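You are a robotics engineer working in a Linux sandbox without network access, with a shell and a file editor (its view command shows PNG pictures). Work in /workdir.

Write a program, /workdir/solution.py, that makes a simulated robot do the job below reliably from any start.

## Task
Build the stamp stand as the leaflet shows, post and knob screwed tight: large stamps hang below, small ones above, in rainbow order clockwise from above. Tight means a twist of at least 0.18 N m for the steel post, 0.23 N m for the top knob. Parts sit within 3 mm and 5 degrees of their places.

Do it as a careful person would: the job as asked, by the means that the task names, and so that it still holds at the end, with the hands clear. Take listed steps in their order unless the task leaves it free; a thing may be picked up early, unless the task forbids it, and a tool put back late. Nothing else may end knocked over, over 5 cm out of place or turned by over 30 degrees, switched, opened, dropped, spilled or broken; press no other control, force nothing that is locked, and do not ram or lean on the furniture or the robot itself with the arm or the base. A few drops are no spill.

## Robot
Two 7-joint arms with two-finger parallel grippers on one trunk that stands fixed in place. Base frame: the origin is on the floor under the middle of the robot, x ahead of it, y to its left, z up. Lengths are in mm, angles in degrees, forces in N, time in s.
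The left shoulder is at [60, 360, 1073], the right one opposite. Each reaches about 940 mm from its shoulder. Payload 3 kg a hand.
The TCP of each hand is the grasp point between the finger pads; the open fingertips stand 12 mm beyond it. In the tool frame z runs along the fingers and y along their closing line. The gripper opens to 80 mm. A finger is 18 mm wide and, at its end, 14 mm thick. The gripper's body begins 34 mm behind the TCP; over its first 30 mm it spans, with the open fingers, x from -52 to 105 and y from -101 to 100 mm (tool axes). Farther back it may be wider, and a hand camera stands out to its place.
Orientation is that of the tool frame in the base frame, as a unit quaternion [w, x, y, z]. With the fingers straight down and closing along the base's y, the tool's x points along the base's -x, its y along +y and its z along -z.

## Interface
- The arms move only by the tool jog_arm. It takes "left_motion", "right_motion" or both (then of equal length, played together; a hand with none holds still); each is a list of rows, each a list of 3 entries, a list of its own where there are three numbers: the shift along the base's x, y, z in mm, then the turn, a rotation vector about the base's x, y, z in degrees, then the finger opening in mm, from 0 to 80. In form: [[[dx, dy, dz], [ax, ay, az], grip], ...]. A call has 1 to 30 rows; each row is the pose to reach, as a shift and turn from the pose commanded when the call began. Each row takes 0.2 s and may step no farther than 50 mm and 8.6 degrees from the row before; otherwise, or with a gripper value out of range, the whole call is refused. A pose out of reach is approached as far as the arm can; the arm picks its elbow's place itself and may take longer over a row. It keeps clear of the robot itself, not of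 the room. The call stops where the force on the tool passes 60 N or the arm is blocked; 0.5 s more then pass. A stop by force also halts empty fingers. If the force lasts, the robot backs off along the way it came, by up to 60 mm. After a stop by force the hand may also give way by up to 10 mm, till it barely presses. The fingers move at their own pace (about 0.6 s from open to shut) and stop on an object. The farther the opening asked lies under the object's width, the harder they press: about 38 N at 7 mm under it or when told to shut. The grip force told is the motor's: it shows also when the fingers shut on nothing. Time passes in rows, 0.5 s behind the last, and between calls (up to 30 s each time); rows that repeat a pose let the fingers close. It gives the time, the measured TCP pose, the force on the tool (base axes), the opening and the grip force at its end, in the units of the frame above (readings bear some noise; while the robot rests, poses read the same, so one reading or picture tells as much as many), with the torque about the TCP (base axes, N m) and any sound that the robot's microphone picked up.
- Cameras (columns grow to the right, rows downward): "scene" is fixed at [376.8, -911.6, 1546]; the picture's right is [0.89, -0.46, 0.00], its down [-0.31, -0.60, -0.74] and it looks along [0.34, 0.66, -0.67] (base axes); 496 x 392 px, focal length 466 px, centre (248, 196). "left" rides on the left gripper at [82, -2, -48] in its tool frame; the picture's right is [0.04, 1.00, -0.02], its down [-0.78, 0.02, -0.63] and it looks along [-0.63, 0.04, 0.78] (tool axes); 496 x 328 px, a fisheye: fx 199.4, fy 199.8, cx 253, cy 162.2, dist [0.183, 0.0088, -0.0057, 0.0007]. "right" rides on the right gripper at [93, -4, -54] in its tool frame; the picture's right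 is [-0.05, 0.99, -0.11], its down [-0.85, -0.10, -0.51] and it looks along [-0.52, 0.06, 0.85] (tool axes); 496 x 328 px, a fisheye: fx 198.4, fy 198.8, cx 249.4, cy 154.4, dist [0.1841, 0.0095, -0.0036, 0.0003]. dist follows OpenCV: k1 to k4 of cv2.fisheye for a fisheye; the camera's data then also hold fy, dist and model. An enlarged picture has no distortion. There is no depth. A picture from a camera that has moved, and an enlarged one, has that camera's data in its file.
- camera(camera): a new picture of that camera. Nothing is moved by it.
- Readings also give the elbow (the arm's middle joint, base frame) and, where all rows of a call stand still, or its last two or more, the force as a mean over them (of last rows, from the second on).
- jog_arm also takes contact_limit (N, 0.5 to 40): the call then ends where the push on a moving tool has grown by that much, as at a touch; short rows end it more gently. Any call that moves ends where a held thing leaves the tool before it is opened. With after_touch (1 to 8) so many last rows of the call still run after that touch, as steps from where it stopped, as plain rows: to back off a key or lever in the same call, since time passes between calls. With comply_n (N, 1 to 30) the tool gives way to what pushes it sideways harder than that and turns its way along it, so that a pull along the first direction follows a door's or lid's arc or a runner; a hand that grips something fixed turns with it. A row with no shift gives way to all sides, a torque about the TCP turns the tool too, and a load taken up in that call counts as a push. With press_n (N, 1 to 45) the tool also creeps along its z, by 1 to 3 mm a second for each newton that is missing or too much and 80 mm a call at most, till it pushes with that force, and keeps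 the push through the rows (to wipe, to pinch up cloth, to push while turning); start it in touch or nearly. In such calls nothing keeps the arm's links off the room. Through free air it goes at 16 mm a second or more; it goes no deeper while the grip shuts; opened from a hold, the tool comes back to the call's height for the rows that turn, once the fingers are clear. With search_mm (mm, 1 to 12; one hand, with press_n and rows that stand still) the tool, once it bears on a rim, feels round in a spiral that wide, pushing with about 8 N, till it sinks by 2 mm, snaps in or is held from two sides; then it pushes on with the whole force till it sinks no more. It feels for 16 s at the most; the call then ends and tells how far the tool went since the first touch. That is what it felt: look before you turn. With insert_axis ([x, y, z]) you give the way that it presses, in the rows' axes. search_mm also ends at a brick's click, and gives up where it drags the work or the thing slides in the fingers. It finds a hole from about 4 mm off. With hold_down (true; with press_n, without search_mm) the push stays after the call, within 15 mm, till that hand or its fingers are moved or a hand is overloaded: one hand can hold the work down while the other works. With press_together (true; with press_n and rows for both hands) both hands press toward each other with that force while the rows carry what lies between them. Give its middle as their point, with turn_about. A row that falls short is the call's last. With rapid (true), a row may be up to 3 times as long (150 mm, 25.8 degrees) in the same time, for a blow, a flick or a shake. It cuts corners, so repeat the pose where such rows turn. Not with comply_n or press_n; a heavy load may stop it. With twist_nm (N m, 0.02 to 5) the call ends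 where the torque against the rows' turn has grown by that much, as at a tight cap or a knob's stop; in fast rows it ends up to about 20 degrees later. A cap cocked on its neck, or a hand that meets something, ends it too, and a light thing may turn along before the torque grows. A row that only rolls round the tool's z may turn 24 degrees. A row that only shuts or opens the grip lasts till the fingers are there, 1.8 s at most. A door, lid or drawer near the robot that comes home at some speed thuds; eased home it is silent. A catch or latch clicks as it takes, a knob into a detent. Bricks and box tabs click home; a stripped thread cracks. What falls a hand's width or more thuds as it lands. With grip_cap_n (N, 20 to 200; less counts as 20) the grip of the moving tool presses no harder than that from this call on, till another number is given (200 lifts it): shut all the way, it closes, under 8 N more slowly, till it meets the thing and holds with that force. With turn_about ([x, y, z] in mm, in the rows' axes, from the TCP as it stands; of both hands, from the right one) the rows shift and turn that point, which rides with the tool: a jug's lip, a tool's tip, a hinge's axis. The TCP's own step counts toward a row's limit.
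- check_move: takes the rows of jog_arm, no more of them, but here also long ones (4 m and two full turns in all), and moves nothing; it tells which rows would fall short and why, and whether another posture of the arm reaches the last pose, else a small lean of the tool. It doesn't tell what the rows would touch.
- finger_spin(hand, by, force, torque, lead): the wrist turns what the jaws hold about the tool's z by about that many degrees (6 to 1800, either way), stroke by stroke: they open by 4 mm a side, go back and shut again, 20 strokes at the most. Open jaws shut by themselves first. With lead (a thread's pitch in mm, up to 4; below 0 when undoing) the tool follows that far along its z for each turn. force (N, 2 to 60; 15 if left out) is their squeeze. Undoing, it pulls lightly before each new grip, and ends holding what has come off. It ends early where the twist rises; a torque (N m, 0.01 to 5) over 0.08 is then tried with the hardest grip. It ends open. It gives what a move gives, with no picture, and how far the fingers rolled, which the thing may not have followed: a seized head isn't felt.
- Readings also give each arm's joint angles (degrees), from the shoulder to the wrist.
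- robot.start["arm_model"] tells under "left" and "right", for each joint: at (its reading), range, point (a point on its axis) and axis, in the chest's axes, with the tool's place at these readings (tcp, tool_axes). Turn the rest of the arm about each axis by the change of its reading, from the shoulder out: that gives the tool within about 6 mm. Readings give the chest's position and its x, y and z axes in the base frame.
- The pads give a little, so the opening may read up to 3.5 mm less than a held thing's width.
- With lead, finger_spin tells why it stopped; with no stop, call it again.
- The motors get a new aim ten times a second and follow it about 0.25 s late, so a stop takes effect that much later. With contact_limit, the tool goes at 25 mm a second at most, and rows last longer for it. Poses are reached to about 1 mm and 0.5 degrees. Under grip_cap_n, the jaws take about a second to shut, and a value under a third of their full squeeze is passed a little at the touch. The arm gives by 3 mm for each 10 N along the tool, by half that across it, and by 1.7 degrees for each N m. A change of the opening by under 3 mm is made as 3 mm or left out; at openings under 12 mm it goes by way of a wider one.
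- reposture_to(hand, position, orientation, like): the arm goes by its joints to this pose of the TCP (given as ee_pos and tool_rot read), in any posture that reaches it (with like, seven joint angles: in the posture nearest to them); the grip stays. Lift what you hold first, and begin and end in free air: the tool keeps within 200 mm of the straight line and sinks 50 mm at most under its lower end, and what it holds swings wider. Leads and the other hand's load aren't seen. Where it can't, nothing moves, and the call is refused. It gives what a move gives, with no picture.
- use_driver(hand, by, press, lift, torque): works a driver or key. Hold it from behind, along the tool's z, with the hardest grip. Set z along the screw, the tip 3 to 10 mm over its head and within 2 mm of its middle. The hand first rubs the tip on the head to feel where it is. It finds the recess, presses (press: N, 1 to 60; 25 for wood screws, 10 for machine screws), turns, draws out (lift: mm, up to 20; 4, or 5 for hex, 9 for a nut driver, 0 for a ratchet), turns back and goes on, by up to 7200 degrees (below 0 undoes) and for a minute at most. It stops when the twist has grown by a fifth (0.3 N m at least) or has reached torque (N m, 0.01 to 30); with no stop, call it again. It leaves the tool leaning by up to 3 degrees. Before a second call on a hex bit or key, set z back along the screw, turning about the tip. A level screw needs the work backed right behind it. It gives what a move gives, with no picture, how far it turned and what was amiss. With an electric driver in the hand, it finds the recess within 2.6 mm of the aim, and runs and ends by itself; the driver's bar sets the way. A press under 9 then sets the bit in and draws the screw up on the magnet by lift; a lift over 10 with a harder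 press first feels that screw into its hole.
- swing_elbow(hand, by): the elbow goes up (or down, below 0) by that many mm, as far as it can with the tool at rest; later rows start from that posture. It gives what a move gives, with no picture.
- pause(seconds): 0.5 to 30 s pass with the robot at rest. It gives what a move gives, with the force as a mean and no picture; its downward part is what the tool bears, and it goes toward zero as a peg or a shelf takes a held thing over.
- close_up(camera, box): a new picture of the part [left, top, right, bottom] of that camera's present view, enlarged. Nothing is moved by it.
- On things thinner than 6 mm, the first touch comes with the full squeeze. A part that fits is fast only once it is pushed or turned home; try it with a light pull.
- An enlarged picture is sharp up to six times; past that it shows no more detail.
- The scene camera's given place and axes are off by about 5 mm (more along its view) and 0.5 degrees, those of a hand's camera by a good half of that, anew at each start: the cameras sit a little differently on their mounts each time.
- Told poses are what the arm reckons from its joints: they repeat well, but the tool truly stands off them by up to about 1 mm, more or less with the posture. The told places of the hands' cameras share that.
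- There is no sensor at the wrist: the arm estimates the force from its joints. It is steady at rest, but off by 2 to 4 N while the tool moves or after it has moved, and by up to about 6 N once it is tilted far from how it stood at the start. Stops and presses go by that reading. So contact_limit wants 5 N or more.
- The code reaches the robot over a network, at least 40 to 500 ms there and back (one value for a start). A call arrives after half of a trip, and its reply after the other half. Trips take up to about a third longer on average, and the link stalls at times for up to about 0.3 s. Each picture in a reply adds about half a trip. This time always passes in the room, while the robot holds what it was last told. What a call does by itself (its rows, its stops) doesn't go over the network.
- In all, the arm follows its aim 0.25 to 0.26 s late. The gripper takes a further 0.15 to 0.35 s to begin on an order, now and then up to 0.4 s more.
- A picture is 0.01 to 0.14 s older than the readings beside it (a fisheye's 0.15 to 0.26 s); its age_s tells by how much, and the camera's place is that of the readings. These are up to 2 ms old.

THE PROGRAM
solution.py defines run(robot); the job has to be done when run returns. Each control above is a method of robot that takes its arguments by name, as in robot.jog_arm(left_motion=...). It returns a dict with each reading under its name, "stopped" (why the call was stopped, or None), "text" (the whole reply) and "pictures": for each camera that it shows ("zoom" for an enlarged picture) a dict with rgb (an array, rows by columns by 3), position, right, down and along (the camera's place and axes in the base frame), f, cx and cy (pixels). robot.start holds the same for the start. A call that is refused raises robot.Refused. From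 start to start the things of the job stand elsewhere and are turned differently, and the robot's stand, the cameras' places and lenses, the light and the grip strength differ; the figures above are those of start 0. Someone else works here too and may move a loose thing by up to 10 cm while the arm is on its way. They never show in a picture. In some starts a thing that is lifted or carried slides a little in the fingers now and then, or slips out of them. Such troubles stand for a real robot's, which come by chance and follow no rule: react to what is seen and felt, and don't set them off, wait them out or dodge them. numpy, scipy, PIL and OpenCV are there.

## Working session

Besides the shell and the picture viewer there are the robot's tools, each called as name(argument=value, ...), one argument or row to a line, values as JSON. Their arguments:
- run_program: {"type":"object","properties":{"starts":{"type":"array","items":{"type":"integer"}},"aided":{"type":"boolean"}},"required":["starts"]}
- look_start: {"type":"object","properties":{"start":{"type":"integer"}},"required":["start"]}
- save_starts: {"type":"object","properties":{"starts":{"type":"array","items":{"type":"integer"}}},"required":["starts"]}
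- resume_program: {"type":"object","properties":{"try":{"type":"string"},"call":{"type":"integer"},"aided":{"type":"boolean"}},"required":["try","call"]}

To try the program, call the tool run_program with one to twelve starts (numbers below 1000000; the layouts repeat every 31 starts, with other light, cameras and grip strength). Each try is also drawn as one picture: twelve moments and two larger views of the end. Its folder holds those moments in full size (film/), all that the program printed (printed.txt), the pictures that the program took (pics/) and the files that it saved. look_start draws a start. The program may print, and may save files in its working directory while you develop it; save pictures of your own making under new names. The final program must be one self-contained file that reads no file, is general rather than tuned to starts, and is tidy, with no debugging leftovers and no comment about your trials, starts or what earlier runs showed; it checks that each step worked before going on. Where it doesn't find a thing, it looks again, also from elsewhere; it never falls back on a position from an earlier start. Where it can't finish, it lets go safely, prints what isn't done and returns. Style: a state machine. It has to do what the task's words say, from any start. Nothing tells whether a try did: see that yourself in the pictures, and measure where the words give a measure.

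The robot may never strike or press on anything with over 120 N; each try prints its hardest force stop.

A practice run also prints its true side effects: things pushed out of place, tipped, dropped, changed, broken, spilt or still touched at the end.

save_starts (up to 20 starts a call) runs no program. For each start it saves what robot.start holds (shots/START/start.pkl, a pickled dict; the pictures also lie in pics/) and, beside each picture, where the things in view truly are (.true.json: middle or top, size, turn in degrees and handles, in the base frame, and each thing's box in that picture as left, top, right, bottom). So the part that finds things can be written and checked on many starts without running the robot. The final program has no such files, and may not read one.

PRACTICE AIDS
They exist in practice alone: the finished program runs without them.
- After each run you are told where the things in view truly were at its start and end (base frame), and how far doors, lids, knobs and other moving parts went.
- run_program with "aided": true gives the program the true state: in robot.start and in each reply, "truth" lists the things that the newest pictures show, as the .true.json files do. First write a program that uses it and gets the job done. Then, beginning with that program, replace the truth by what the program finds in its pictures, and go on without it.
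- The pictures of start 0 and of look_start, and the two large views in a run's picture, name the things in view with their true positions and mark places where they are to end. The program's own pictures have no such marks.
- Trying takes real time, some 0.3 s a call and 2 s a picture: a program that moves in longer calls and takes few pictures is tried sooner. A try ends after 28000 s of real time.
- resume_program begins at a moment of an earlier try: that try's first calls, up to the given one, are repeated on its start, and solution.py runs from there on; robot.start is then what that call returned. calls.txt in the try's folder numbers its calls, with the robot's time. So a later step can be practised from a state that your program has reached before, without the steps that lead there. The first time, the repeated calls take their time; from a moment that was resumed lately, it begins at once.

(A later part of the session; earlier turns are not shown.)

```bash
cd /workdir/dev && cat f_plan.py
```

```text
# ---------------------------------------------------------------- planning

HAND_BOXES = (
    ((-22, -103, -60), (22, 103, -33)),
    ((-33, -103, -106), (33, 103, -55)),
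    ((-54, -19, -84), (-28, 19, -43)),
    ((25, -20, -104), (80, 20, -66)),
    ((-50, -92, -160), (50, 92, -104)),
    ((-62, -62, -270), (62, 62, -160)),
)
GRASP_TILTS = {"stamp": (0, 8, 15, 22, 30, 38, 45, -15, -25, -35, -45, -55), "disc": (0, 10, 20, -12, -22, -32, -42),
               "other": (0, 12, 24, 38, -15, -30, -42, -52)}
LYING_TILTS, MAKESHIFT_TILTS, MAKESHIFT_SKEWS = (-48, -43), (-58, -48, -35, -20, 0, 15), (0, 14, -14, 28, -28)
HOVER, LIFT, SLOT_LIFT, LINE_UP_LIFT, STUD_GAP, SPARE_OPENING = 60.0, 40.0, 12.0, 55.0, 18.0, 13.0
EASY_COST = 16.0
LEAST_ROOM, SURE_ROOM, AMPLE_ROOM, TRAVEL_ROOM = 2.5, 6.0, 12.0, 16.0

Grasp = collections.namedtuple("Grasp", "cost part arm tilt T width")


def fingertip_depth(tilt):
    return 12 * np.cos(np.radians(tilt)) + 9 * abs(np.sin(np.radians(tilt)))


def grasp_height(part, tilt):
    """How far above its lower end an upright part is gripped."""
    if part.colour:
        return HEAD_UNDER * part.scale + 2.5 + fingertip_depth(tilt)
    if "disc" in part.kind:
        return PLATE * part.scale + 1.8 + fingertip_depth(tilt)
    return KNOB_UNDER * part.scale + 8 if part.kind == "knob" else STUD_TOP * part.scale - 30


def hover_over(T):
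    return shifted(T, -HOVER * T[:3, 2])


def lift_of(part, T):
    """The shift that lifts a part which is gripped with the tool at T."""
    return LIFT * Z if part.upright else -HOVER * T[:3, 2]


def way_to_grip(part, T):
    return [hover_over(T), shifted(T, -T[:3, 2] * HOVER / 3), shifted(T, lift_of(part, T) * 0.8), T]


def slides_freely(part, shift, points):
    """Whether the part can be shifted past the points. Those that it already touches don't count."""
    points = points[(part.distance(points) > 3) & (norm(points - part.centre) < 250)]
    return not any((part.distance(points - share * shift) < 1).any() for share in (0.25, 0.5, 0.75, 1.0))


def cheapest(grasps):
    return sorted((grasp for grasp in grasps if np.isfinite(grasp.cost)), key=lambda grasp: grasp.cost)


class Planner:
    """Chooses grasps and ways that the arms can reach and that keep them clear of everything."""

    def __init__(self, scene, arms, least_room=LEAST_ROOM):
        self.scene, self.arms, self.least_room = scene, arms, least_room
        self.banned, self.blocked = [], None

    def room(self, arm, T, points, opening, held=None):
        """The least distance from the arm, and from what it holds (in the tool frame), to the points."""
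        camera = arm.mount[:3, 3] - 11 * arm.mount[:3, 2]
        boxes = np.array([*HAND_BOXES, (camera - 19, camera + 19), *finger_boxes(min(opening, FULL_OPENING))], float)
        middles, halves = boxes.mean(1), (boxes[:, 1] - boxes[:, 0]) / 2
        lowest = T[2, 3] + middles @ T[2, :3] - halves @ abs(T[2, :3])
        room = min(30.0, lowest[:len(HAND_BOXES) + 1].min() - self.scene.desk)
        local = (points - T[:3, 3]) @ T[:3, :3]
        local = local[(abs(local[:, 0]) < 150) & (abs(local[:, 1]) < 130)]
        near = np.asfortranarray(local[local[:, 2] < 40])
        if len(near):
            room = min(room, np.sqrt((np.maximum(abs(near.T - middles[..., None]) - halves[..., None], 0) ** 2).sum(1).min()))
        if held is not None and len(local):
            room = min(room, held.distance(local).min())
        flange = T[:3, 3] - WRIST_BACK * T[:3, 2]
        tall = points[points[:, 2] > flange[2] - 95] - flange
        if len(tall):
            forearm = unit(arm.shoulder - flange)
            room = min(room, norm(tall - np.outer(np.clip(tall @ forearm, 0, 400), forearm)).min() - 62)
        return room

    def cost(self, arm, poses, points, opening, held=None):
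        """How awkward a run through the poses is; infinite if it can't be done."""
        last = poses[-1]
        if not all(arm.reaches(T) for T in poses) or any(
                arm is other and norm(T[:3, 3] - last[:3, 3]) < 15 and norm(turn_vector(T[:3, :3].T @ last[:3, :3])) < 16
                for other, T in self.banned):
            return np.inf
        room = np.inf
        for T in poses[::-1]:
            room = min(room, self.room(arm, T, points, opening, held))
            if room < self.least_room:
                return np.inf
        return (max(0.0, AMPLE_ROOM - room) + np.interp(arm.stretch(last), (630, EASY_STRETCH, MOST_STRETCH), (0, 4, 9))
                + 0.05 * angle_between(last[:3, 2], -Z) + 0.02 * abs(arm.roll(last)))

    def grasp(self, part, arm, tilt, T, width, points, extra=0.0):
        return Grasp(extra + self.cost(arm, way_to_grip(part, T), points, width + SPARE_OPENING), part, arm, tilt, T, width)

    def grasps(self, part):
        """The grasps with which the part can be stood upright: the best for each arm and each tilt of the tool."""
        points = self.scene.obstacles_near(part, part.origin, part in self.scene.stand[1:])
        if not part.upright:
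            return self.lying_grasps(part, points, GRIP_PIECE[part.kind], LYING_TILTS, (0,))
        return cheapest(self.upright_grasps(part, points, 0.0))

    def upright_grasps(self, part, points, short):
        """Grasps of a standing part, with the fingers stopping `short` of its axis."""
        tilts = GRASP_TILTS.get(part.kind.split()[-1], GRASP_TILTS["other"]) if slides_freely(part, LIFT * Z, points) else ()
        for tilt, arm in itertools.product(tilts, self.arms):
            point = part.origin + part.axis * grasp_height(part, tilt)
            if arm.stretch(pose(point, tool_axes(arm.azimuth(point), abs(tilt)))) < MOST_STRETCH + short:
                poses = (pose(point - np.copysign(short, tilt) * heading(yaw), tool_axes(yaw, tilt))
                         for yaw in arm.azimuth(point) + np.arange(0, 360, 12))
                yield from cheapest(self.grasp(part, arm, tilt, T, part.grip_width, points, short) for T in poses)[:1]

    def lying_grasps(self, part, points, piece, tilts, skews):
        """Grasps of one piece of a fallen part, or of its two ends, with the tool's yaw off its axis by the skews."""
        _, radius, low, high = (None, part.height / 2, 0.0, part.height) if piece is None else part.cylinders()[piece]
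        own = surface_points(part.kind) * part.scale
        around = np.concatenate([points, apply(part.T, own[(own[:, 2] < low - 1) | (own[:, 2] > high + 1)])])
        found = []
        for arm, tilt, skew, gap in itertools.product(self.arms, tilts, skews, (2.0, 7.5)):
            point = part.origin + part.axis * (low + high) / 2
            point[2] = max(point[2], self.scene.desk + gap + fingertip_depth(tilt))
            T = pose(point, tool_axes(bearing(part.axis) + skew, tilt))
            found.append(self.grasp(part, arm, tilt, T, 2 * radius, around, gap + 0.25 * abs(wrap(skew, 180))))
        return [grasp for grasp in cheapest(found) if slides_freely(part, lift_of(part, grasp.T), points)]

    def any_grasps(self, part):
        """The grasps of the part, or else those with which it can at least be laid somewhere else."""
        grasps, points = self.grasps(part), self.scene.obstacles_near(part, part.origin, False)
        if part.upright:
            return grasps or cheapest(grasp for short in (4.0, 7.5) for grasp in self.upright_grasps(part, points, short))
        skews = [end + skew for end in (0, 180) for skew in MAKESHIFT_SKEWS]
        ways = [(0, skews), (GRIP_PIECE[part.kind], skews)] + [(None, (90, -90))] * bool(part.height < FULL_OPENING - 2)
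        return grasps or cheapest(grasp for piece, skews in ways for grasp in self.lying_grasps(part, points, piece, MAKESHIFT_TILTS, skews))

    def is_handy(self, part):
        """Whether the part can be gripped as it lies, or where it stands when its turn has come."""
        if part.kind == "foot" or not part.upright:
            return part.upright or bool(self.grasps(part))
        later = Planner(self.scene.cleared(part), self.arms, SURE_ROOM)
        return any(later.upright_grasps(part, later.scene.obstacles_near(part, part.origin, False), 0.0))

    def way_in(self, part, place, hold, spin, on_desk=False):
        """The tool's poses that bring a held part to a place, turned by `spin` about the upright."""
        if on_desk:
            offsets = [LIFT * Z, 0 * Z]
        elif part.colour:
            out = place[:3, 0] * (SEAT_DEPTH * part.scale + part.radius + 11)
            offsets = [out + LINE_UP_LIFT * Z, out + SLOT_LIFT * Z, SLOT_LIFT * Z, 0 * Z]
        else:
            offsets = [(self.scene.mounted(STUD_OF[part.kind]).point(STUD_TOP)[2] + STUD_GAP - place[2, 3]) * Z, 0 * Z]
        return [shifted(turned(place, Z * spin, part.at(place).centre), offset) @ inverse(hold) for offset in offsets]

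    def placings(self, arm, part, hold, place, on_desk=False):
        """The cost and the spin of each way to bring a held part to a place and draw back, the best first."""
        points, options = self.scene.obstacles_near(part, place[:3, 3], not on_desk), []
        opening = (arm.gap if on_desk else part.grip_width) + SPARE_OPENING
        for spin in range(0, 360, 60 if part.kind == "small disc" and not on_desk else 12):
            way = self.way_in(part, place, hold, spin, on_desk)
            cost = self.cost(arm, way, points, opening, part.at(hold))
            if np.isfinite(cost) and np.isinf(self.cost(arm, [hover_over(way[-1])], points, opening)):
                cost = np.inf
            if part.colour and not on_desk:
                cost += 0.02 * abs(wrap(bearing(way[-1][:3, 0]) - bearing(place[:3, 0])))
            options.append((cost, spin))
        return sorted(options)

    def best_direct(self, grasps, place):
        """The grasp with which one hand best takes a part all the way to a place, and what that costs
        on top of the part's easiest grasp."""
        best = np.inf, None
        for grasp in grasps:
            cost = grasp.cost - grasps[0].cost + 10 * (grasp.tilt != 0 and grasp.part.kind in SCREWED)
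            if cost < best[0] - 2:
                cost += self.placings(grasp.arm, grasp.part, inverse(grasp.T) @ grasp.part.T, place)[0][0]
                if cost < best[0]:
                    best = cost, grasp
        return best

    def next_move(self, grasps):
        """How far to turn the stand first, if at all, and the grasp to go on with; None if there is none."""
        def options(angle):
            motion = turned(pose(), -angle * Z, self.scene.foot.origin)
            found = [self.best_direct(choice, motion @ self.scene.place_of(part)) for part, choice in grasps.items()]
            return sorted(found, key=lambda option: option[0])

        now = options(0)
        if now[0][0] < EASY_COST or not next(iter(grasps)).colour:
            return 0, now[0][1]
        turns = {angle: options(angle) for angle in range(30, 271, 30)}
        angle = min(turns, key=lambda angle: sum(min(cost, 2.5 * EASY_COST) for cost, _ in turns[angle]))
        return (angle, turns[angle][0][1]) if turns[angle][0][0] < now[0][0] - 4 else (0, now[0][1])

    def clearing_move(self, due):
        """A grasp for moving a part to a handier place: one that is due, or else one that is in the way of those."""
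        self.blocked = None
        for grasp in cheapest(grasp for part in due for grasp in self.any_grasps(part)):
            return grasp
        options, unhindered = [], Planner(self.scene.cleared(), self.arms)
        for wanted in (grasp for part in due for grasp in unhindered.any_grasps(part)[:12]):
            options.append(([other for other in self.scene.loose if other is not wanted.part and self.hinders(other, wanted)], wanted))
        for others, wanted in sorted(options, key=lambda option: len(option[0])):
            for grasp in cheapest(grasp for other in others for grasp in self.any_grasps(other)):
                self.blocked = wanted
                return grasp
        return None

    def stand_shift(self, due):
        """A shift of the whole stand over free desk, after which one of the parts can be gripped."""
        scene = self.scene
        points, later = scene.obstacles(scene.stand), Planner(scene.cleared(), self.arms, SURE_ROOM)
        for length, angle in itertools.product((50, 90, 130), range(0, 360, 20)) if scene.mounted("post") else ():
            shift = length * heading(angle)
            later.scene.stand = [part.at(shifted(part.T, shift)) for part in scene.stand]
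            if (scene.is_desk(scene.foot.origin + shift, scene.foot.radius) and self.reaches_stand(shift)
                    and all(slides_freely(part, shift * 1.1, points) for part in scene.stand) and any(map(later.any_grasps, due))):
                return shift
        raise Trouble(f"the {due[0]} can't be gripped")

    def reaches_stand(self, shift=0 * Z):
        """Whether a hand can work from straight above at the top of the stand, before and after a shift."""
        top = pose(self.scene.foot.point(2 * STUD_TOP), DOWN)
        return any(max(arm.stretch(top), arm.stretch(shifted(top, shift))) < EASY_STRETCH + 10 for arm in self.arms)

    def hinders(self, part, grasp):
        points = apply(part.T, surface_points(part.kind) * part.scale)
        return any(self.room(grasp.arm, T, points, grasp.width + SPARE_OPENING) < SURE_ROOM for T in way_to_grip(grasp.part, grasp.T))

    def resting_places(self, arm, part, hold):
        """Free places and spins to set a held part down at, the nearest first and upright if it can be."""
        foot = self.scene.foot
        builder = min(self.arms, key=lambda other: norm(foot.origin - other.shoulder))
        for lean in (lean for lean in (0, 12, 20, 90, 97, 108) if angle_between(hold[:3, 2], -Z) < lean + 65):
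            spots, gaps = self.scene.free_spots(part, part.height / 2 + 22 if lean > 45 else part.radius + 12)
            far = norm((spots - builder.shoulder)[:, :2]) - (740 if part is foot else 690)
            way = norm((spots - part.centre)[:, :2])
            rating = way + 300 * (way < 35) + 6 * np.maximum(far, 0) + 4 * np.maximum(part.radius + 55 + lean / 2 - gaps, 0)
            resting = part.at(pose(rotation=turn(unit(swing(hold[:3, 2], -Z)) @ hold[:3, :3] * -lean)))
            tried = []
            for spot in spots[np.argsort(rating)]:
                if len(tried) < 60 and norm(spot - arm.shoulder) < 950 and all(norm(spot - other) > 30 for other in tried):
                    tried.append(spot)
                    place = shifted(resting.T, spot - [*resting.centre[:2], resting.lowest])
                    options = self.placings(arm, part, hold, place, on_desk=True)
                    yield from ((place, spin) for cost, spin in options[:None if lean > 45 else 1] if cost < EASY_COST + 4)

    def resting_place(self, arm, part, hold):
        """The first resting place where the part will be handy and in nobody's way, or else the first of all."""
        first = None
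        for place, spin in self.resting_places(arm, part, hold):
            there = part.at(self.way_in(part, place, hold, spin, on_desk=True)[-1] @ hold)
            if not (self.blocked and self.hinders(there, self.blocked)) and self.is_handy(there):
                return place, spin
            first = first or (place, spin)
        if first is None:
            raise Trouble(f"there is no place to set the {part} down")
        return first

    def route(self, arm, goal, held=None):
        """The stations of a clear way to the goal, as low over the desk as there is one; None if there is none."""
        points, start = self.scene.obstacles(), arm.T

        def room_at(T):
            over_desk = np.inf if held is None else held.at(T @ held.T).lowest - self.scene.desk
            return min(over_desk, self.room(arm, T, points, max(arm.gap, arm.opening), held))

        ends = [(T, room_at(T) - 1) for T in (start, goal)]

        def lack(*stations):
            """The share of the wanted room that is missing on the way. Less is wanted near a cramped end."""
            worst = 0.0
            for T in (T for a, b in zip(stations, stations[1:]) for T in arm.way(a, b, step=15.0, ramp=1)):
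                wanted = min(TRAVEL_ROOM, *(room + 0.15 * max(0.0, norm(T[:3, 3] - end[:3, 3]) - 40
                                            + 2 * norm(turn_vector(T[:3, :3].T @ end[:3, :3]))) for end, room in ends))
                worst = max(worst, (wanted - room_at(T)) / max(wanted, 1.0))
                if worst > 0.6 or not arm.reaches(T, 8.0):
                    return np.inf
            return worst

        def raised(T, height, back=0.0):
            T = shifted(T, Z * (height - T[2, 3]))
            return shifted(T, -heading(arm.azimuth(T[:3, 3])) * max(back, 1.1 * (arm.stretch(T) - EASY_STRETCH)))

        def step_aside(T):
            steps = [T, hover_over(T)] + [shifted(T, 30 * heading(a) + 20 * Z) for a in range(0, 360, 45)]
            best = min(steps, key=lambda step: lack(T, step, raised(step, step[2, 3] + 120)))
            return [] if best is T else [best]

        if lack(start, goal) == 0:
            return [goal]
        leaving, coming = [start, *step_aside(start)], [*step_aside(goal), goal]
        best = lack(start, goal), [goal]
        for rise, back in itertools.product(range(0, 330, 30), (0.0, 70.0)):
            height = max(leaving[-1][2, 3], coming[0][2, 3]) + rise
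            stations = [*leaving[1:], raised(leaving[-1], height, back), raised(coming[0], height, back), *coming]
            best = min(best, (lack(start, *stations), stations), key=lambda option: round(option[0], 1))
            if best[0] < 0.05:
                break
        return best[1] if np.isfinite(best[0]) else None
```

```bash
cd /workdir/dev && sed -n 1,300p g_job.py
```

```text
# ---------------------------------------------------------------- the job

OVERVIEW_HEIGHT, FREE_HEIGHT = 1115.0, 1170.0
OVERVIEWS = ((440.0, 10.0), (380.0, 0.0), (490.0, 14.0))
CALIBRATION_POSES = ((-70, 0, 290), (-70, 0, 165), (0, 18, 165), (85, 0, 165), (165, -22, 165))
SEARCH_GRID = tuple(itertools.product((500.0, 780.0), (-620.0, -360.0, -100.0, 160.0, 400.0)))
STROKE, USUAL_TURNS, LEAST_SINK = 270.0, {"post": 4.3, "knob": 6.0}, {"post": 3.0, "knob": 1.6}
SNUG_TWIST, PROOF_TWIST, MOST_TWIST = 0.4, 0.33, 0.8
MOST_VISITS, MOST_ADJUSTMENTS, MOST_HOIST = 20, 3, 12.0


class Job:
    """The state machine. Each state is a method that returns the next state, or None at the end."""

    def __init__(self, robot):
        readings = dict(robot.start)
        self.robot = robot
        self.arms = [Arm(robot, hand, readings) for hand in HANDS]
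        self.arm = self.arms[1]
        self.scene = self.planner = None
        self.views, self.measures = [], {}
        self.overviews = itertools.cycle(OVERVIEWS)
        self.part = self.grasp = self.hold = None
        self.relay, self.spin, self.stand_turn, self.stand_shift = False, 0.0, 0.0, 0 * Z
        self.way_out = []
        self.wound = 0.0
        self.tight, self.inspected, self.moved_early = set(), set(), set()
        self.misses, self.adjustments = collections.Counter(), collections.Counter()

    def run(self):
        state, visits, last_trouble = self.survey, collections.Counter(), "the work doesn't get on"
        while state is not None:
            visits[state, self.part] += 1
            if visits[state, self.part] > MOST_VISITS:
                print(f"Giving up: {last_trouble}.")
                state = self.finish
            try:
                state = state()
            except (Trouble, self.robot.Refused) as trouble:
                state, last_trouble = self.recover, trouble

    # ------------------------------------------------------------ moves and looks that the states share

    def held(self):
        return [] if self.hold is None else [self.part.at(self.arm.T @ self.hold)]

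    def go(self, goal, *beyond):
        """Takes the working arm to the goal if there is a clear way and it can go on from there. Tells whether it did."""
        stations = self.planner.route(self.arm, goal, None if self.hold is None else self.part.at(self.hold))
        if stations is None or not self.arm.can_go(*stations, *beyond):
            return False
        self.arm.move(*stations)
        return True

    def travel(self, goal, purpose=None):
        """Takes the working arm to the goal, if need be by way of its usual posture high over the desk.

        If it can't get there, the pose `purpose` isn't chosen again.
        """
        arm, beyond = self.arm, [] if purpose is None else [purpose]
        if self.go(goal, *beyond):
            return
        if any(self.go(pose([x, np.clip(arm.T[1, 3], -500, 500), FREE_HEIGHT], arm.T[:3, :3])) for x in (450.0, 560.0)):
            arm.unwind()
            if self.go(goal, *beyond):
                return
        self.planner.banned += [(arm, T) for T in beyond]
        raise NoWay(f"the {arm.hand} arm has no way to the {self.part}")

    def park(self, arm):
        self.arm = arm
        goal = pose([400.0, 500.0 * arm.side, OVERVIEW_HEIGHT], tool_axes(0.0))
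        if not arm.is_at(goal, 30.0):
            self.travel(goal)
            if arm.twisted:
                arm.unwind()

    def use(self, arm):
        """Makes this the working arm, with the other one out of its way."""
        self.park(self.arms[1 - self.arms.index(arm)])
        self.arm = arm
        return arm

    def look(self, point=None, radius=None, beside=()):
        """Takes a picture and measures in it the held part, the stand and the loose parts."""
        view = self.arm.look(point, radius)
        if self.hold is not None:
            self.hold = measure_hold(self.part, self.hold, view, self.scene.known)
        self.scene.observe(view, [*self.held(), *beside])
        if point is not None and (self.scene.missing or not self.scene.stand_known):
            self.scene.observe(self.arm.look(), [*self.held(), *beside])
        return view

    def go_and_look(self, point, roll, height=230.0, radius=None):
        """Looks at a point from nearby, with the hand rolled so far from its usual yaw."""
        arm = self.use(min(self.arms, key=lambda arm: norm(point - arm.shoulder) - 150 * (arm is self.arm)))
        yaw = arm.azimuth(point) - arm.side * roll
        T = pose(point - 70 * heading(yaw) + height * Z, tool_axes(yaw))
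        points = self.scene.obstacles()
        while arm.stretch(T) > EASY_STRETCH or self.planner.room(arm, T, points, FULL_OPENING) < 25:
            T = shifted(T, 10 * Z - 15 * heading(arm.azimuth(T[:3, 3])))
        self.travel(T)
        return self.look(None if radius is None else point, radius)

    def look_at_stand(self, roll):
        view = self.go_and_look(self.scene.lead.origin - 20 * Z, roll, 140.0, 125.0)
        if self.scene.stand_known and self.scene.mounted("small disc"):
            self.scene.follow_lower_tier(view)
        return view

    def take(self, grasp):
        """Closes the fingers on a part, looking twice on the way in whether things are still as planned."""
        part, arm, scene, T = grasp.part, self.use(grasp.arm), self.scene, grasp.T
        arm.opening = grasp.width + SPARE_OPENING
        self.travel(hover_over(T), T)
        for short in (24.0, 0.0):
            before = {other: other.T for other in scene.known}
            self.look(*(self.stand_ball() if part in scene.stand else () if part.kind in PLATES else (part.centre, part.radius + 60)))
            if not scene.stand_known or scene.missing or any(norm(other.origin - was[:3, 3]) > 8 for other, was in before.items()):
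                raise Trouble(f"things have moved near the {part}")
            T = shifted(T, part.origin - before[part][:3, 3]) if part.upright else part.T @ inverse(before[part]) @ T
            self.way_out = [hover_over(T)]
            if arm.creep(shifted(T, -short * T[:3, 2])):
                raise Trouble(f"the fingers met something at the {part}")
        self.close_on(part, grasp.width)

    def close_on(self, part, width):
        self.arm.grip(0)
        if abs(self.arm.gap + 1 - width) > 4.5:
            raise Trouble(f"the fingers didn't close on the {part}")

    def carry(self, part):
        """Notes that the part now rides with the hand, squarely between the fingers."""
        hold = inverse(self.arm.T) @ part.T
        axis = hold[:3, 2]
        self.hold = turned(hold, swing(axis, axis * (Y if abs(axis[1]) > 0.8 else X + Z)), 0 * Z)
        self.hold[1, 3] = 0.0
        self.scene.put(part)

    def release(self):
        """Opens the fingers and draws the hand back."""
        arm = self.arm
        if self.hold is not None:
            self.part.T, self.hold = arm.T @ self.hold, None
        self.way_out = [hover_over(arm.T)]
        arm.grip(max(arm.gap, self.part.grip_width) + SPARE_OPENING - 2)
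        self.back_out()

    def back_out(self):
        way, self.way_out = self.way_out, []
        if way:
            self.arm.move(*way, step=12.0)

    def stand_ball(self):
        lead = self.scene.lead
        return lead.centre, lead.radius + 35

    def line_up(self):
        """Brings the held part near its place and measures both. Returns the way in, or None if it has changed."""
        def way_in():
            return self.planner.way_in(self.part, self.scene.place_of(self.part), self.hold, self.spin)

        planned = way_in()
        self.travel(planned[0], planned[-1])
        self.look()
        way = way_in()
        change = inverse(planned[0]) @ way[0]
        return way if self.scene.stand_known and norm(change[:3, 3]) < 7 and norm(turn_vector(change[:3, :3])) < 5 else None

    def miss(self, what):
        """The trouble of a part that missed its place. Every second time it is set down and gripped anew."""
        self.misses[self.part] += 1
        self.relay = self.misses[self.part] % 2 == 0 or "disc" in self.part.kind
        return Trouble(f"the {self.part} {what}")

    def top_grasp(self, part, angle, shift=0 * Z):
        """A grasp along the axis of the post or the knob, from which the hand can roll clockwise by the angle."""
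        point = part.origin + Z * grasp_height(part, 0)
        arm = min(self.arms, key=lambda arm: max(arm.stretch(pose(point, DOWN)), arm.stretch(pose(point + shift, DOWN)),
                                                 660 + (arm is not self.arm)))
        low, high = ROLL_RANGE[arm.hand]
        yaw = arm.azimuth(point) + np.clip(angle / 2, low + 5 + angle, high - 5)
        return Grasp(0.0, part, arm, 0, pose(point, tool_axes(yaw)), part.grip_width)

    def stroke(self, angle, speed, sink, **options):
        """Rolls clockwise by `speed` a row while aiming `sink` mm lower. Returns the angle and whether it stopped."""
        arm, start = self.arm, self.arm.T
        self.way_out = [hover_over(start)]
        angles = np.linspace(0, angle, int(np.ceil(abs(angle) / speed)) + 1)
        poses = [shifted(turned(start, start[:3, 2] * a), -Z * (sink + (sink > 0) * THREAD_PITCH * a / 360)) for a in angles]
        stopped = arm.play([poses[0], *poses, shifted(poses[-1], Z * sink)], **options)
        return arm.attitude(start)[1] - arm.attitude(arm.T)[1], bool(stopped)

    def roll_left(self):
        """How far the hand can still roll clockwise."""
        return self.arm.roll(self.arm.T) - ROLL_RANGE[self.arm.hand][0] - 5

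    def turns_left(self):
        """About how many more turns the thread takes."""
        return USUAL_TURNS[self.part.kind] - self.wound / 360

    def regrip(self):
        """Opens the fingers, rolls back for a full stroke and closes them again on the post or the knob."""
        arm, part = self.arm, self.part
        arm.grip(part.grip_width + SPARE_OPENING)
        start, angle = arm.T, STROKE - self.roll_left()
        rolls = [turned(start, -start[:3, 2] * angle * share) for share in eased(abs(angle) / 22, 2)]
        thread_left = max(1.0, THREAD_PITCH * self.turns_left())
        height = self.scene.place_of(part)[2, 3] + grasp_height(part, 0) + thread_left
        goal = pose([*part.origin[:2], height], tool_axes(arm.attitude(start)[1] + angle))
        if arm.play(rolls):
            raise Trouble(f"the hand met something at the {part}")
        arm.move(goal)
        self.close_on(part, part.grip_width)

    # ------------------------------------------------------------ states: getting to know the desk

    def survey(self):
        """Looks over the desk from above and finds its height, the foot, the discs and the leaflet."""
        (left, right), (x, tilt) = self.arms, next(self.overviews)
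        self.views = []
        for arm, y in ((right, -520.0), (left, 0.0), (left, 280.0), (right, -250.0)):
            rise = Z * max(0.0, OVERVIEW_HEIGHT - 60 - arm.T[2, 3])
            arm.move(shifted(arm.T, rise), pose([x, y, OVERVIEW_HEIGHT], tool_axes(0.0, tilt)))
            self.views.append((arm, arm.look()))
        views = sorted((view for _, view in self.views), key=lambda view: view.T[1, 3])
        desk, parts = find_desk_height(views), []
        for kind in PLATES:
            parts.append(first_sight(kind, parts[0].scale if parts else 1.0, views, desk, parts))
            if parts[-1] is None:
                raise Trouble(f"the {kind} isn't to be seen")
        leaflet = find_leaflet(views, parts[0])
        if leaflet is None:
            raise Trouble("the leaflet isn't to be seen")
        self.scene = Scene(desk, parts[0], parts[1:], leaflet)
        self.planner = Planner(self.scene, self.arms)
        return self.calibrate

    def calibrate(self):
        """Looks at a large part from all round, to learn how a camera sits, the desk's height and the kit's scale."""
        arm = next((arm for arm in self.arms[::-1] if arm not in self.measures), None)
        if arm is None:
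            return self.take_stock
        self.use(arm)
        part = min(self.scene.known, key=lambda part: norm(part.origin - arm.shoulder))
        azimuth, views = arm.azimuth(part.origin), []
        for roll, tilt, height in CALIBRATION_POSES:
            T = pose(part.origin + Z * height, tool_axes(azimuth - arm.side * roll, tilt))
            self.travel(shifted(T, -heading(azimuth) * max(20 + 1.5 * abs(tilt), 1.1 * (arm.stretch(T) - 680))))
            views.append(arm.look(part.point(10.0), 110.0))
            if rough_fit(part, views[-1]).score < GOOD_FIT:
                raise Trouble(f"the {part} isn't where it was")
        if fit_mount(part, views, ()) < 0.7:
            raise Trouble(f"the {arm.hand} camera's views don't agree")
        arm.mount = views[0].mount
        self.measures[arm] = part.origin[2], part.scale
        return self.calibrate

    def take_stock(self):
        """Finds the small parts in the survey's views."""
        for arm, view in self.views:
            view.mount = arm.mount
        self.scene.set_measures(*np.mean(list(self.measures.values()), 0))
        self.scene.look_for_missing([view for _, view in self.views])
        return self.search

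    def search(self):
        """Looks from other places until nothing is missing."""
        scene = self.scene
        last_seen = (scene.missing[0] if scene.missing and scene.stand_known else scene.foot).origin
        outlooks = [(last_seen[:2], roll) for roll in (0, 80, -70, 160)] * (scene.area is not None)
        outlooks += [(spot, roll) for roll in (0, 80) for spot in SEARCH_GRID]
        for spot, roll in outlooks:
            if scene.stand_known and not scene.missing:
                break
            with contextlib.suppress(Trouble):
                self.views.append((self.arm, self.go_and_look(np.array([*spot, scene.desk]), roll)))
        if scene.missing or not scene.stand_known:
            print(f"Not found: the {scene.missing[0] if scene.missing else 'stand'}.")
            return self.finish
        if scene.area is None:
            tell_colours_apart([part for part in scene.loose if part.colour], [view for _, view in self.views])
            scene.mark_out()
        return self.choose

    # ------------------------------------------------------------ states: building

    def choose(self):
        """Decides what comes next in the leaflet's order, and how to get at it."""
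        scene, planner = self.scene, self.planner
        if self.hold is not None:
            return self.deliver
        if scene.missing or not scene.stand_known:
            return self.search
        top = scene.stand[-1].kind
        for self.part in (part for part in scene.stand[1:] if part.kind == top):
            if top in SCREWED and self.part not in self.tight:
                return self.screw
```

```bash
cd /workdir/dev && sed -n 301,600p g_job.py
```

```text
            if not scene.sits_well(self.part) and self.adjustments[self.part] < MOST_ADJUSTMENTS:
                return self.adjust
        if top in OTHER_SIZE and top not in self.inspected and all(part.kind != top for part in scene.loose):
            return self.inspect
        if not scene.loose:
            return self.finish
        if top == "foot" and not planner.reaches_stand():
            return self.plan_relay([scene.foot])
        step = min(map(step_of, scene.loose))
        for part in (part for part in scene.loose if step_of(part) > step and part not in self.moved_early):
            if part.upright and norm(part.origin - scene.foot.origin) < 260 and not planner.is_handy(part) and planner.any_grasps(part):
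                return self.plan_relay([part])
        grasps = {part: planner.grasps(part) for part in scene.loose if step_of(part) == step}
        self.stand_turn, self.grasp = planner.next_move(grasps)
        if self.grasp is None:
            return self.plan_relay(list(grasps))
        self.part, self.relay, self.stand_shift = self.grasp.part, False, 0 * Z
        return self.move_stand if self.stand_turn else self.fetch

    def plan_relay(self, parts):
        """Gets ready to move one of the parts to a handier place, or something that is in their way."""
        self.grasp = self.planner.clearing_move(parts)
        if self.grasp is None:
            self.stand_turn, self.stand_shift = 0.0, self.planner.stand_shift(parts)
            return self.move_stand
        self.part, self.relay = self.grasp.part, True
        return self.fetch

    def fetch(self):
        """Picks the chosen part up. A disc will hide the stand, so the stand is measured first."""
        part, arm = self.part, self.use(self.grasp.arm)
        if "disc" in part.kind and not self.relay:
            self.sight_stud()
        self.take(self.grasp)
        self.carry(part)
        self.way_out = [shifted(arm.T, lift_of(part, arm.T))]
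        self.back_out()
        if "disc" in part.kind or not part.upright:
            self.look()
        return self.deliver

    def sight_stud(self):
        stud = self.scene.mounted(STUD_OF[self.part.kind]).point(STUD_TOP)
        T = pose(stud + 40 * Z, tool_axes(self.arm.azimuth(stud)))
        self.travel(shifted(T, T[:3, 0] * max(0.0, 1.1 * (self.arm.stretch(T) - EASY_STRETCH))))
        self.look(*self.stand_ball())

    def deliver(self):
        """Decides where the held part goes: to its place if the hand can take it there, else back to the desk."""
        if self.relay or not self.scene.stand_known:
            return self.set_down
        cost, self.spin = self.planner.placings(self.arm, self.part, self.hold, self.scene.place_of(self.part))[0]
        if not np.isfinite(cost):
            return self.set_down
        return self.hang if self.part.colour else self.mount

    def set_down(self):
        """Sets the held part down on a free spot of the desk."""
        arm, part = self.arm, self.part
        place, spin = self.planner.resting_place(arm, part, self.hold)
        above, down = self.planner.way_in(part, place, self.hold, spin, on_desk=True)
        self.travel(above, down)
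        self.way_out = [above]
        arm.creep(shifted(down, 3 * Z), limit=6.0) or arm.creep(shifted(down, -4 * Z), step=1.5, limit=5.0)
        self.scene.put(part, self.scene.loose)
        self.moved_early.add(part)
        self.release()
        part.T = pose([*part.origin[:2], place[2, 3]], turn(Z * spin) @ place[:3, :3])
        self.look(part.centre, part.radius + 70)
        return self.choose

    def mount(self):
        """Lowers a disc, the post or the knob over its stud."""
        arm, part = self.arm, self.part
        way = self.line_up()
        if way is None:
            return self.deliver
        above, seat = way
        sunk = above[2, 3] - STUD_GAP - LEAST_SINK.get(part.kind, 3.0)
        self.way_out = [above]
        arm.creep(shifted(above, (6 - STUD_GAP) * Z), limit=6.0) or arm.creep(shifted(seat, -4 * Z), step=2.5, limit=6.0)
        if arm.T[2, 3] > sunk - 1:
            arm.play([arm.T] * 4, press_n=8.0, search_mm=5.0, insert_axis=[0.0, 0.0, -1.0])
            arm.creep(shifted(arm.T, Z * (seat[2, 3] - 4 - arm.T[2, 3])), step=2.5, limit=6.0)
        lowest, highest = (seat[2, 3], sunk) if part.kind in SCREWED else (seat[2, 3] - 3, seat[2, 3] + 3)
        if not lowest < arm.T[2, 3] < highest:
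            raise self.miss("didn't go onto its stud")
        move_together(self.scene.stand, pose((arm.T - seat)[:3, 3] * [1, 1, 0]))
        if part.kind in SCREWED:
            self.scene.put(part, self.scene.stand)
            self.wound = 0.0
            return self.screw
        self.release()
        return self.check

    def hang(self):
        """Slides a stamp's neck into its slot and lowers its head onto the disc."""
        arm = self.arm
        way = self.line_up()
        if way is None:
            return self.deliver
        _, entry, over, seat = way
        out = self.scene.place_of(self.part)[:3, 0]
        self.way_out = [arm.T]
        if arm.creep(entry, shifted(entry, -out * (self.part.radius + 4))):
            raise self.miss("met something before its slot")
        self.way_out = [entry] + self.way_out
        if arm.creep(over, shifted(seat, 0.3 * Z), step=4.0, limit=8.0) and norm((arm.T - seat)[:2, 3]) > 2.5:
            raise self.miss("didn't slide into its slot")
        self.release()
        return self.check

    def check(self):
        """Measures where the part that was just let go has come to rest."""
        scene, part = self.scene, self.part
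        view = self.look(*self.stand_ball(), beside=[part]) if part.colour else self.look(beside=[part])
        if not scene.find_on_stand(part, view):
            scene.put(part, scene.missing)
            raise Trouble(f"the {part} isn't on the stand")
        scene.put(part, scene.stand)
        return self.choose

    def adjust(self):
        """Takes a part that is on the stand but off its place, and moves it there."""
        scene, part = self.scene, self.part
        self.adjustments[part] += 1
        grasps = self.planner.grasps(part)
        if not grasps:
            return self.choose
        self.take(min(grasps, key=lambda grasp: grasp.cost - 5 * (grasp.arm is self.arm)))
        self.carry(part)
        if "disc" in part.kind:
            self.look()
        shift, angle = scene.off_place(self.held()[0])
        start, goal = self.arm.T, turned(shifted(self.arm.T, -shift * [1, 1, 0]), -angle * Z)
        self.arm.creep(shifted(start, 3 * Z), shifted(goal, 3 * Z), goal, step=2.0)
        self.release()
        return self.check

    def screw(self):
        """Gets a hold of the post or the knob, which stands on its stud, with the tool along its axis."""
        part, scene, hold = self.part, self.scene, self.hold
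        if hold is None:
            self.take(self.top_grasp(part, STROKE))
            return self.run_down
        if angle_between(hold[:3, 2], -Z) < 3 and norm(hold[:3, 3] - Z * grasp_height(part, 0)) < 3:
            part.T, self.hold = pose(self.arm.T[:3, 3] - Z * hold[2, 3]), None
            return self.run_down
        self.release()
        part.T = pose([*scene.place_of(part)[:2, 3], part.origin[2]])
        return self.screw

    def run_down(self):
        """Makes one stroke down the thread. Pressing on the part keeps the foot from turning along.

        The knob goes slowly near the end, since a late stop would turn the post and the small disc along.
        """
        if self.roll_left() < 30:
            self.regrip()
        gently = self.part.kind == "knob" and self.turns_left() < 2.5
        angle, snug = self.stroke(self.roll_left(), 3.0 if gently else 12.0, 6.0, twist_nm=PROOF_TWIST if gently else SNUG_TWIST)
        self.wound += angle
        return self.tighten if snug or self.turns_left() < -4 else self.run_down

    def tighten(self):
        """Tries with a fresh grip whether the part bears more than the twist asked for, at once and without turning."""
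        part, scene = self.part, self.scene
        self.regrip()
        overdue = self.turns_left() < -4
        angle, firm = self.stroke(30.0, 1.5, 9.0 if overdue else 6.0, twist_nm=PROOF_TWIST)
        self.wound += angle
        if overdue and not firm:
            raise Trouble(f"the {part} doesn't get tight")
        if not firm or angle > 6:
            return self.tighten if firm else self.run_down
        if self.turns_left() > 2:
            self.wound += self.stroke(self.roll_left() - STROKE, 6.0, 0.0)[0]
            raise Trouble(f"the {part} binds on its thread")
        if part.kind == "post":
            self.stroke(20.0, 3.0, 8.0, twist_nm=MOST_TWIST)
        self.release()
        part.T = scene.place_of(part)
        self.tight.add(part)
        return self.remeasure

    def move_stand(self):
        """Takes the stand's weight by its top, and turns empty slots to the front or shifts it aside."""
        scene = self.scene
        self.part = scene.mounted("knob") or scene.mounted("post")
        self.take(self.top_grasp(self.part, self.stand_turn, self.stand_shift))
        arm, start, hoist = self.arm, self.arm.T, 0.0
        while hoist < MOST_HOIST and arm.T[2, 3] < start[2, 3] + 1:
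            arm.play([shifted(arm.T, 3 * Z)])
            hoist += 3
        if self.stand_turn:
            self.stroke(self.stand_turn, 8.0, 0.0)
        else:
            arm.play(arm.through([shifted(arm.T, self.stand_shift)], step=6.0))
        arm.play(arm.through([shifted(arm.T, -hoist * Z)], step=2.0))
        motion = arm.T @ inverse(start)
        move_together(scene.stand, turned(pose((arm.T - start)[:3, 3] * [1, 1, 0]), Z * bearing(motion[:3, 0]), arm.T[:3, 3]))
        self.release()
        return self.remeasure

    def remeasure(self):
        """Finds out anew how the stand is turned, after the hand has twisted it."""
        self.scene.stand_known = False
        self.look_at_stand(np.clip(-self.arm.side * self.arm.roll(self.arm.T), -60, 100))
        return self.choose

    def inspect(self):
        """Looks at the stand from three sides once a tier is full, to see that every stamp still hangs in its slot."""
        scene = self.scene
        top, stamps = scene.stand[-1].kind, [part for part in scene.stand if part.colour]
        expected, found = set(), set()
        for roll in (140, 30, -80):
            view = self.look_at_stand(roll)
            if not scene.stand_known:
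                return self.choose
            shown = {stamp for stamp in stamps if Outline(stamp, view, scene.known).share > 0.35} - found
            expected |= shown
            found |= {stamp for stamp in shown if scene.find_on_stand(stamp, view)}
        for self.part in expected - found:
            scene.put(self.part, scene.missing)
            raise Trouble(f"the {self.part} has left its slot")
        self.inspected.add(top)
        return self.choose

    # ------------------------------------------------------------ states: trouble and the end

    def recover(self):
        """Gets the hand back into free air after a trouble and finds out what it still holds."""
        arm = self.arm
        if self.scene is None or len(self.measures) < len(self.arms):
            return self.survey
        if self.hold is not None and (arm.lost_hold or arm.gap < 3):
            self.part.T, self.hold = arm.T @ self.hold, None
            self.scene.put(self.part, self.scene.missing)
            self.way_out = [shifted(arm.T, LIFT * Z)] * bool(self.way_out)
        if self.hold is None and arm.opening == 0:
            arm.grip(max(arm.gap, self.part.grip_width) + SPARE_OPENING)
        self.back_out()
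        self.look()
        return self.choose

    def finish(self):
        """Lets go of what is held, takes the hands away and says what isn't done."""
        steps = [self.back_out, self.set_down] if self.hold is not None else [self.release] if self.arm.opening == 0 else []
        steps += [functools.partial(self.park, arm) for arm in self.arms if self.planner]
        for step in steps:
            with contextlib.suppress(Trouble, self.robot.Refused):
                step()
        undone = self.undone()
        print(f"Not done: {'; '.join(undone)}." if undone else "The stamp stand is built.")
        return None

    def undone(self):
        scene = self.scene
        if scene is None or scene.area is None:
            return ["the whole stand"]
        absent = scene.loose + scene.missing + self.held()
        return ([f"the {part} isn't on the stand" for part in absent]
                + [f"the {part} isn't tight" for part in scene.stand if part.kind in SCREWED and part not in self.tight]
                + [f"the {part} is off its place" for part in scene.stand[1:] if not scene.sits_well(part, 3.0, 5.0)])


def run(robot):
    Job(robot).run()
```

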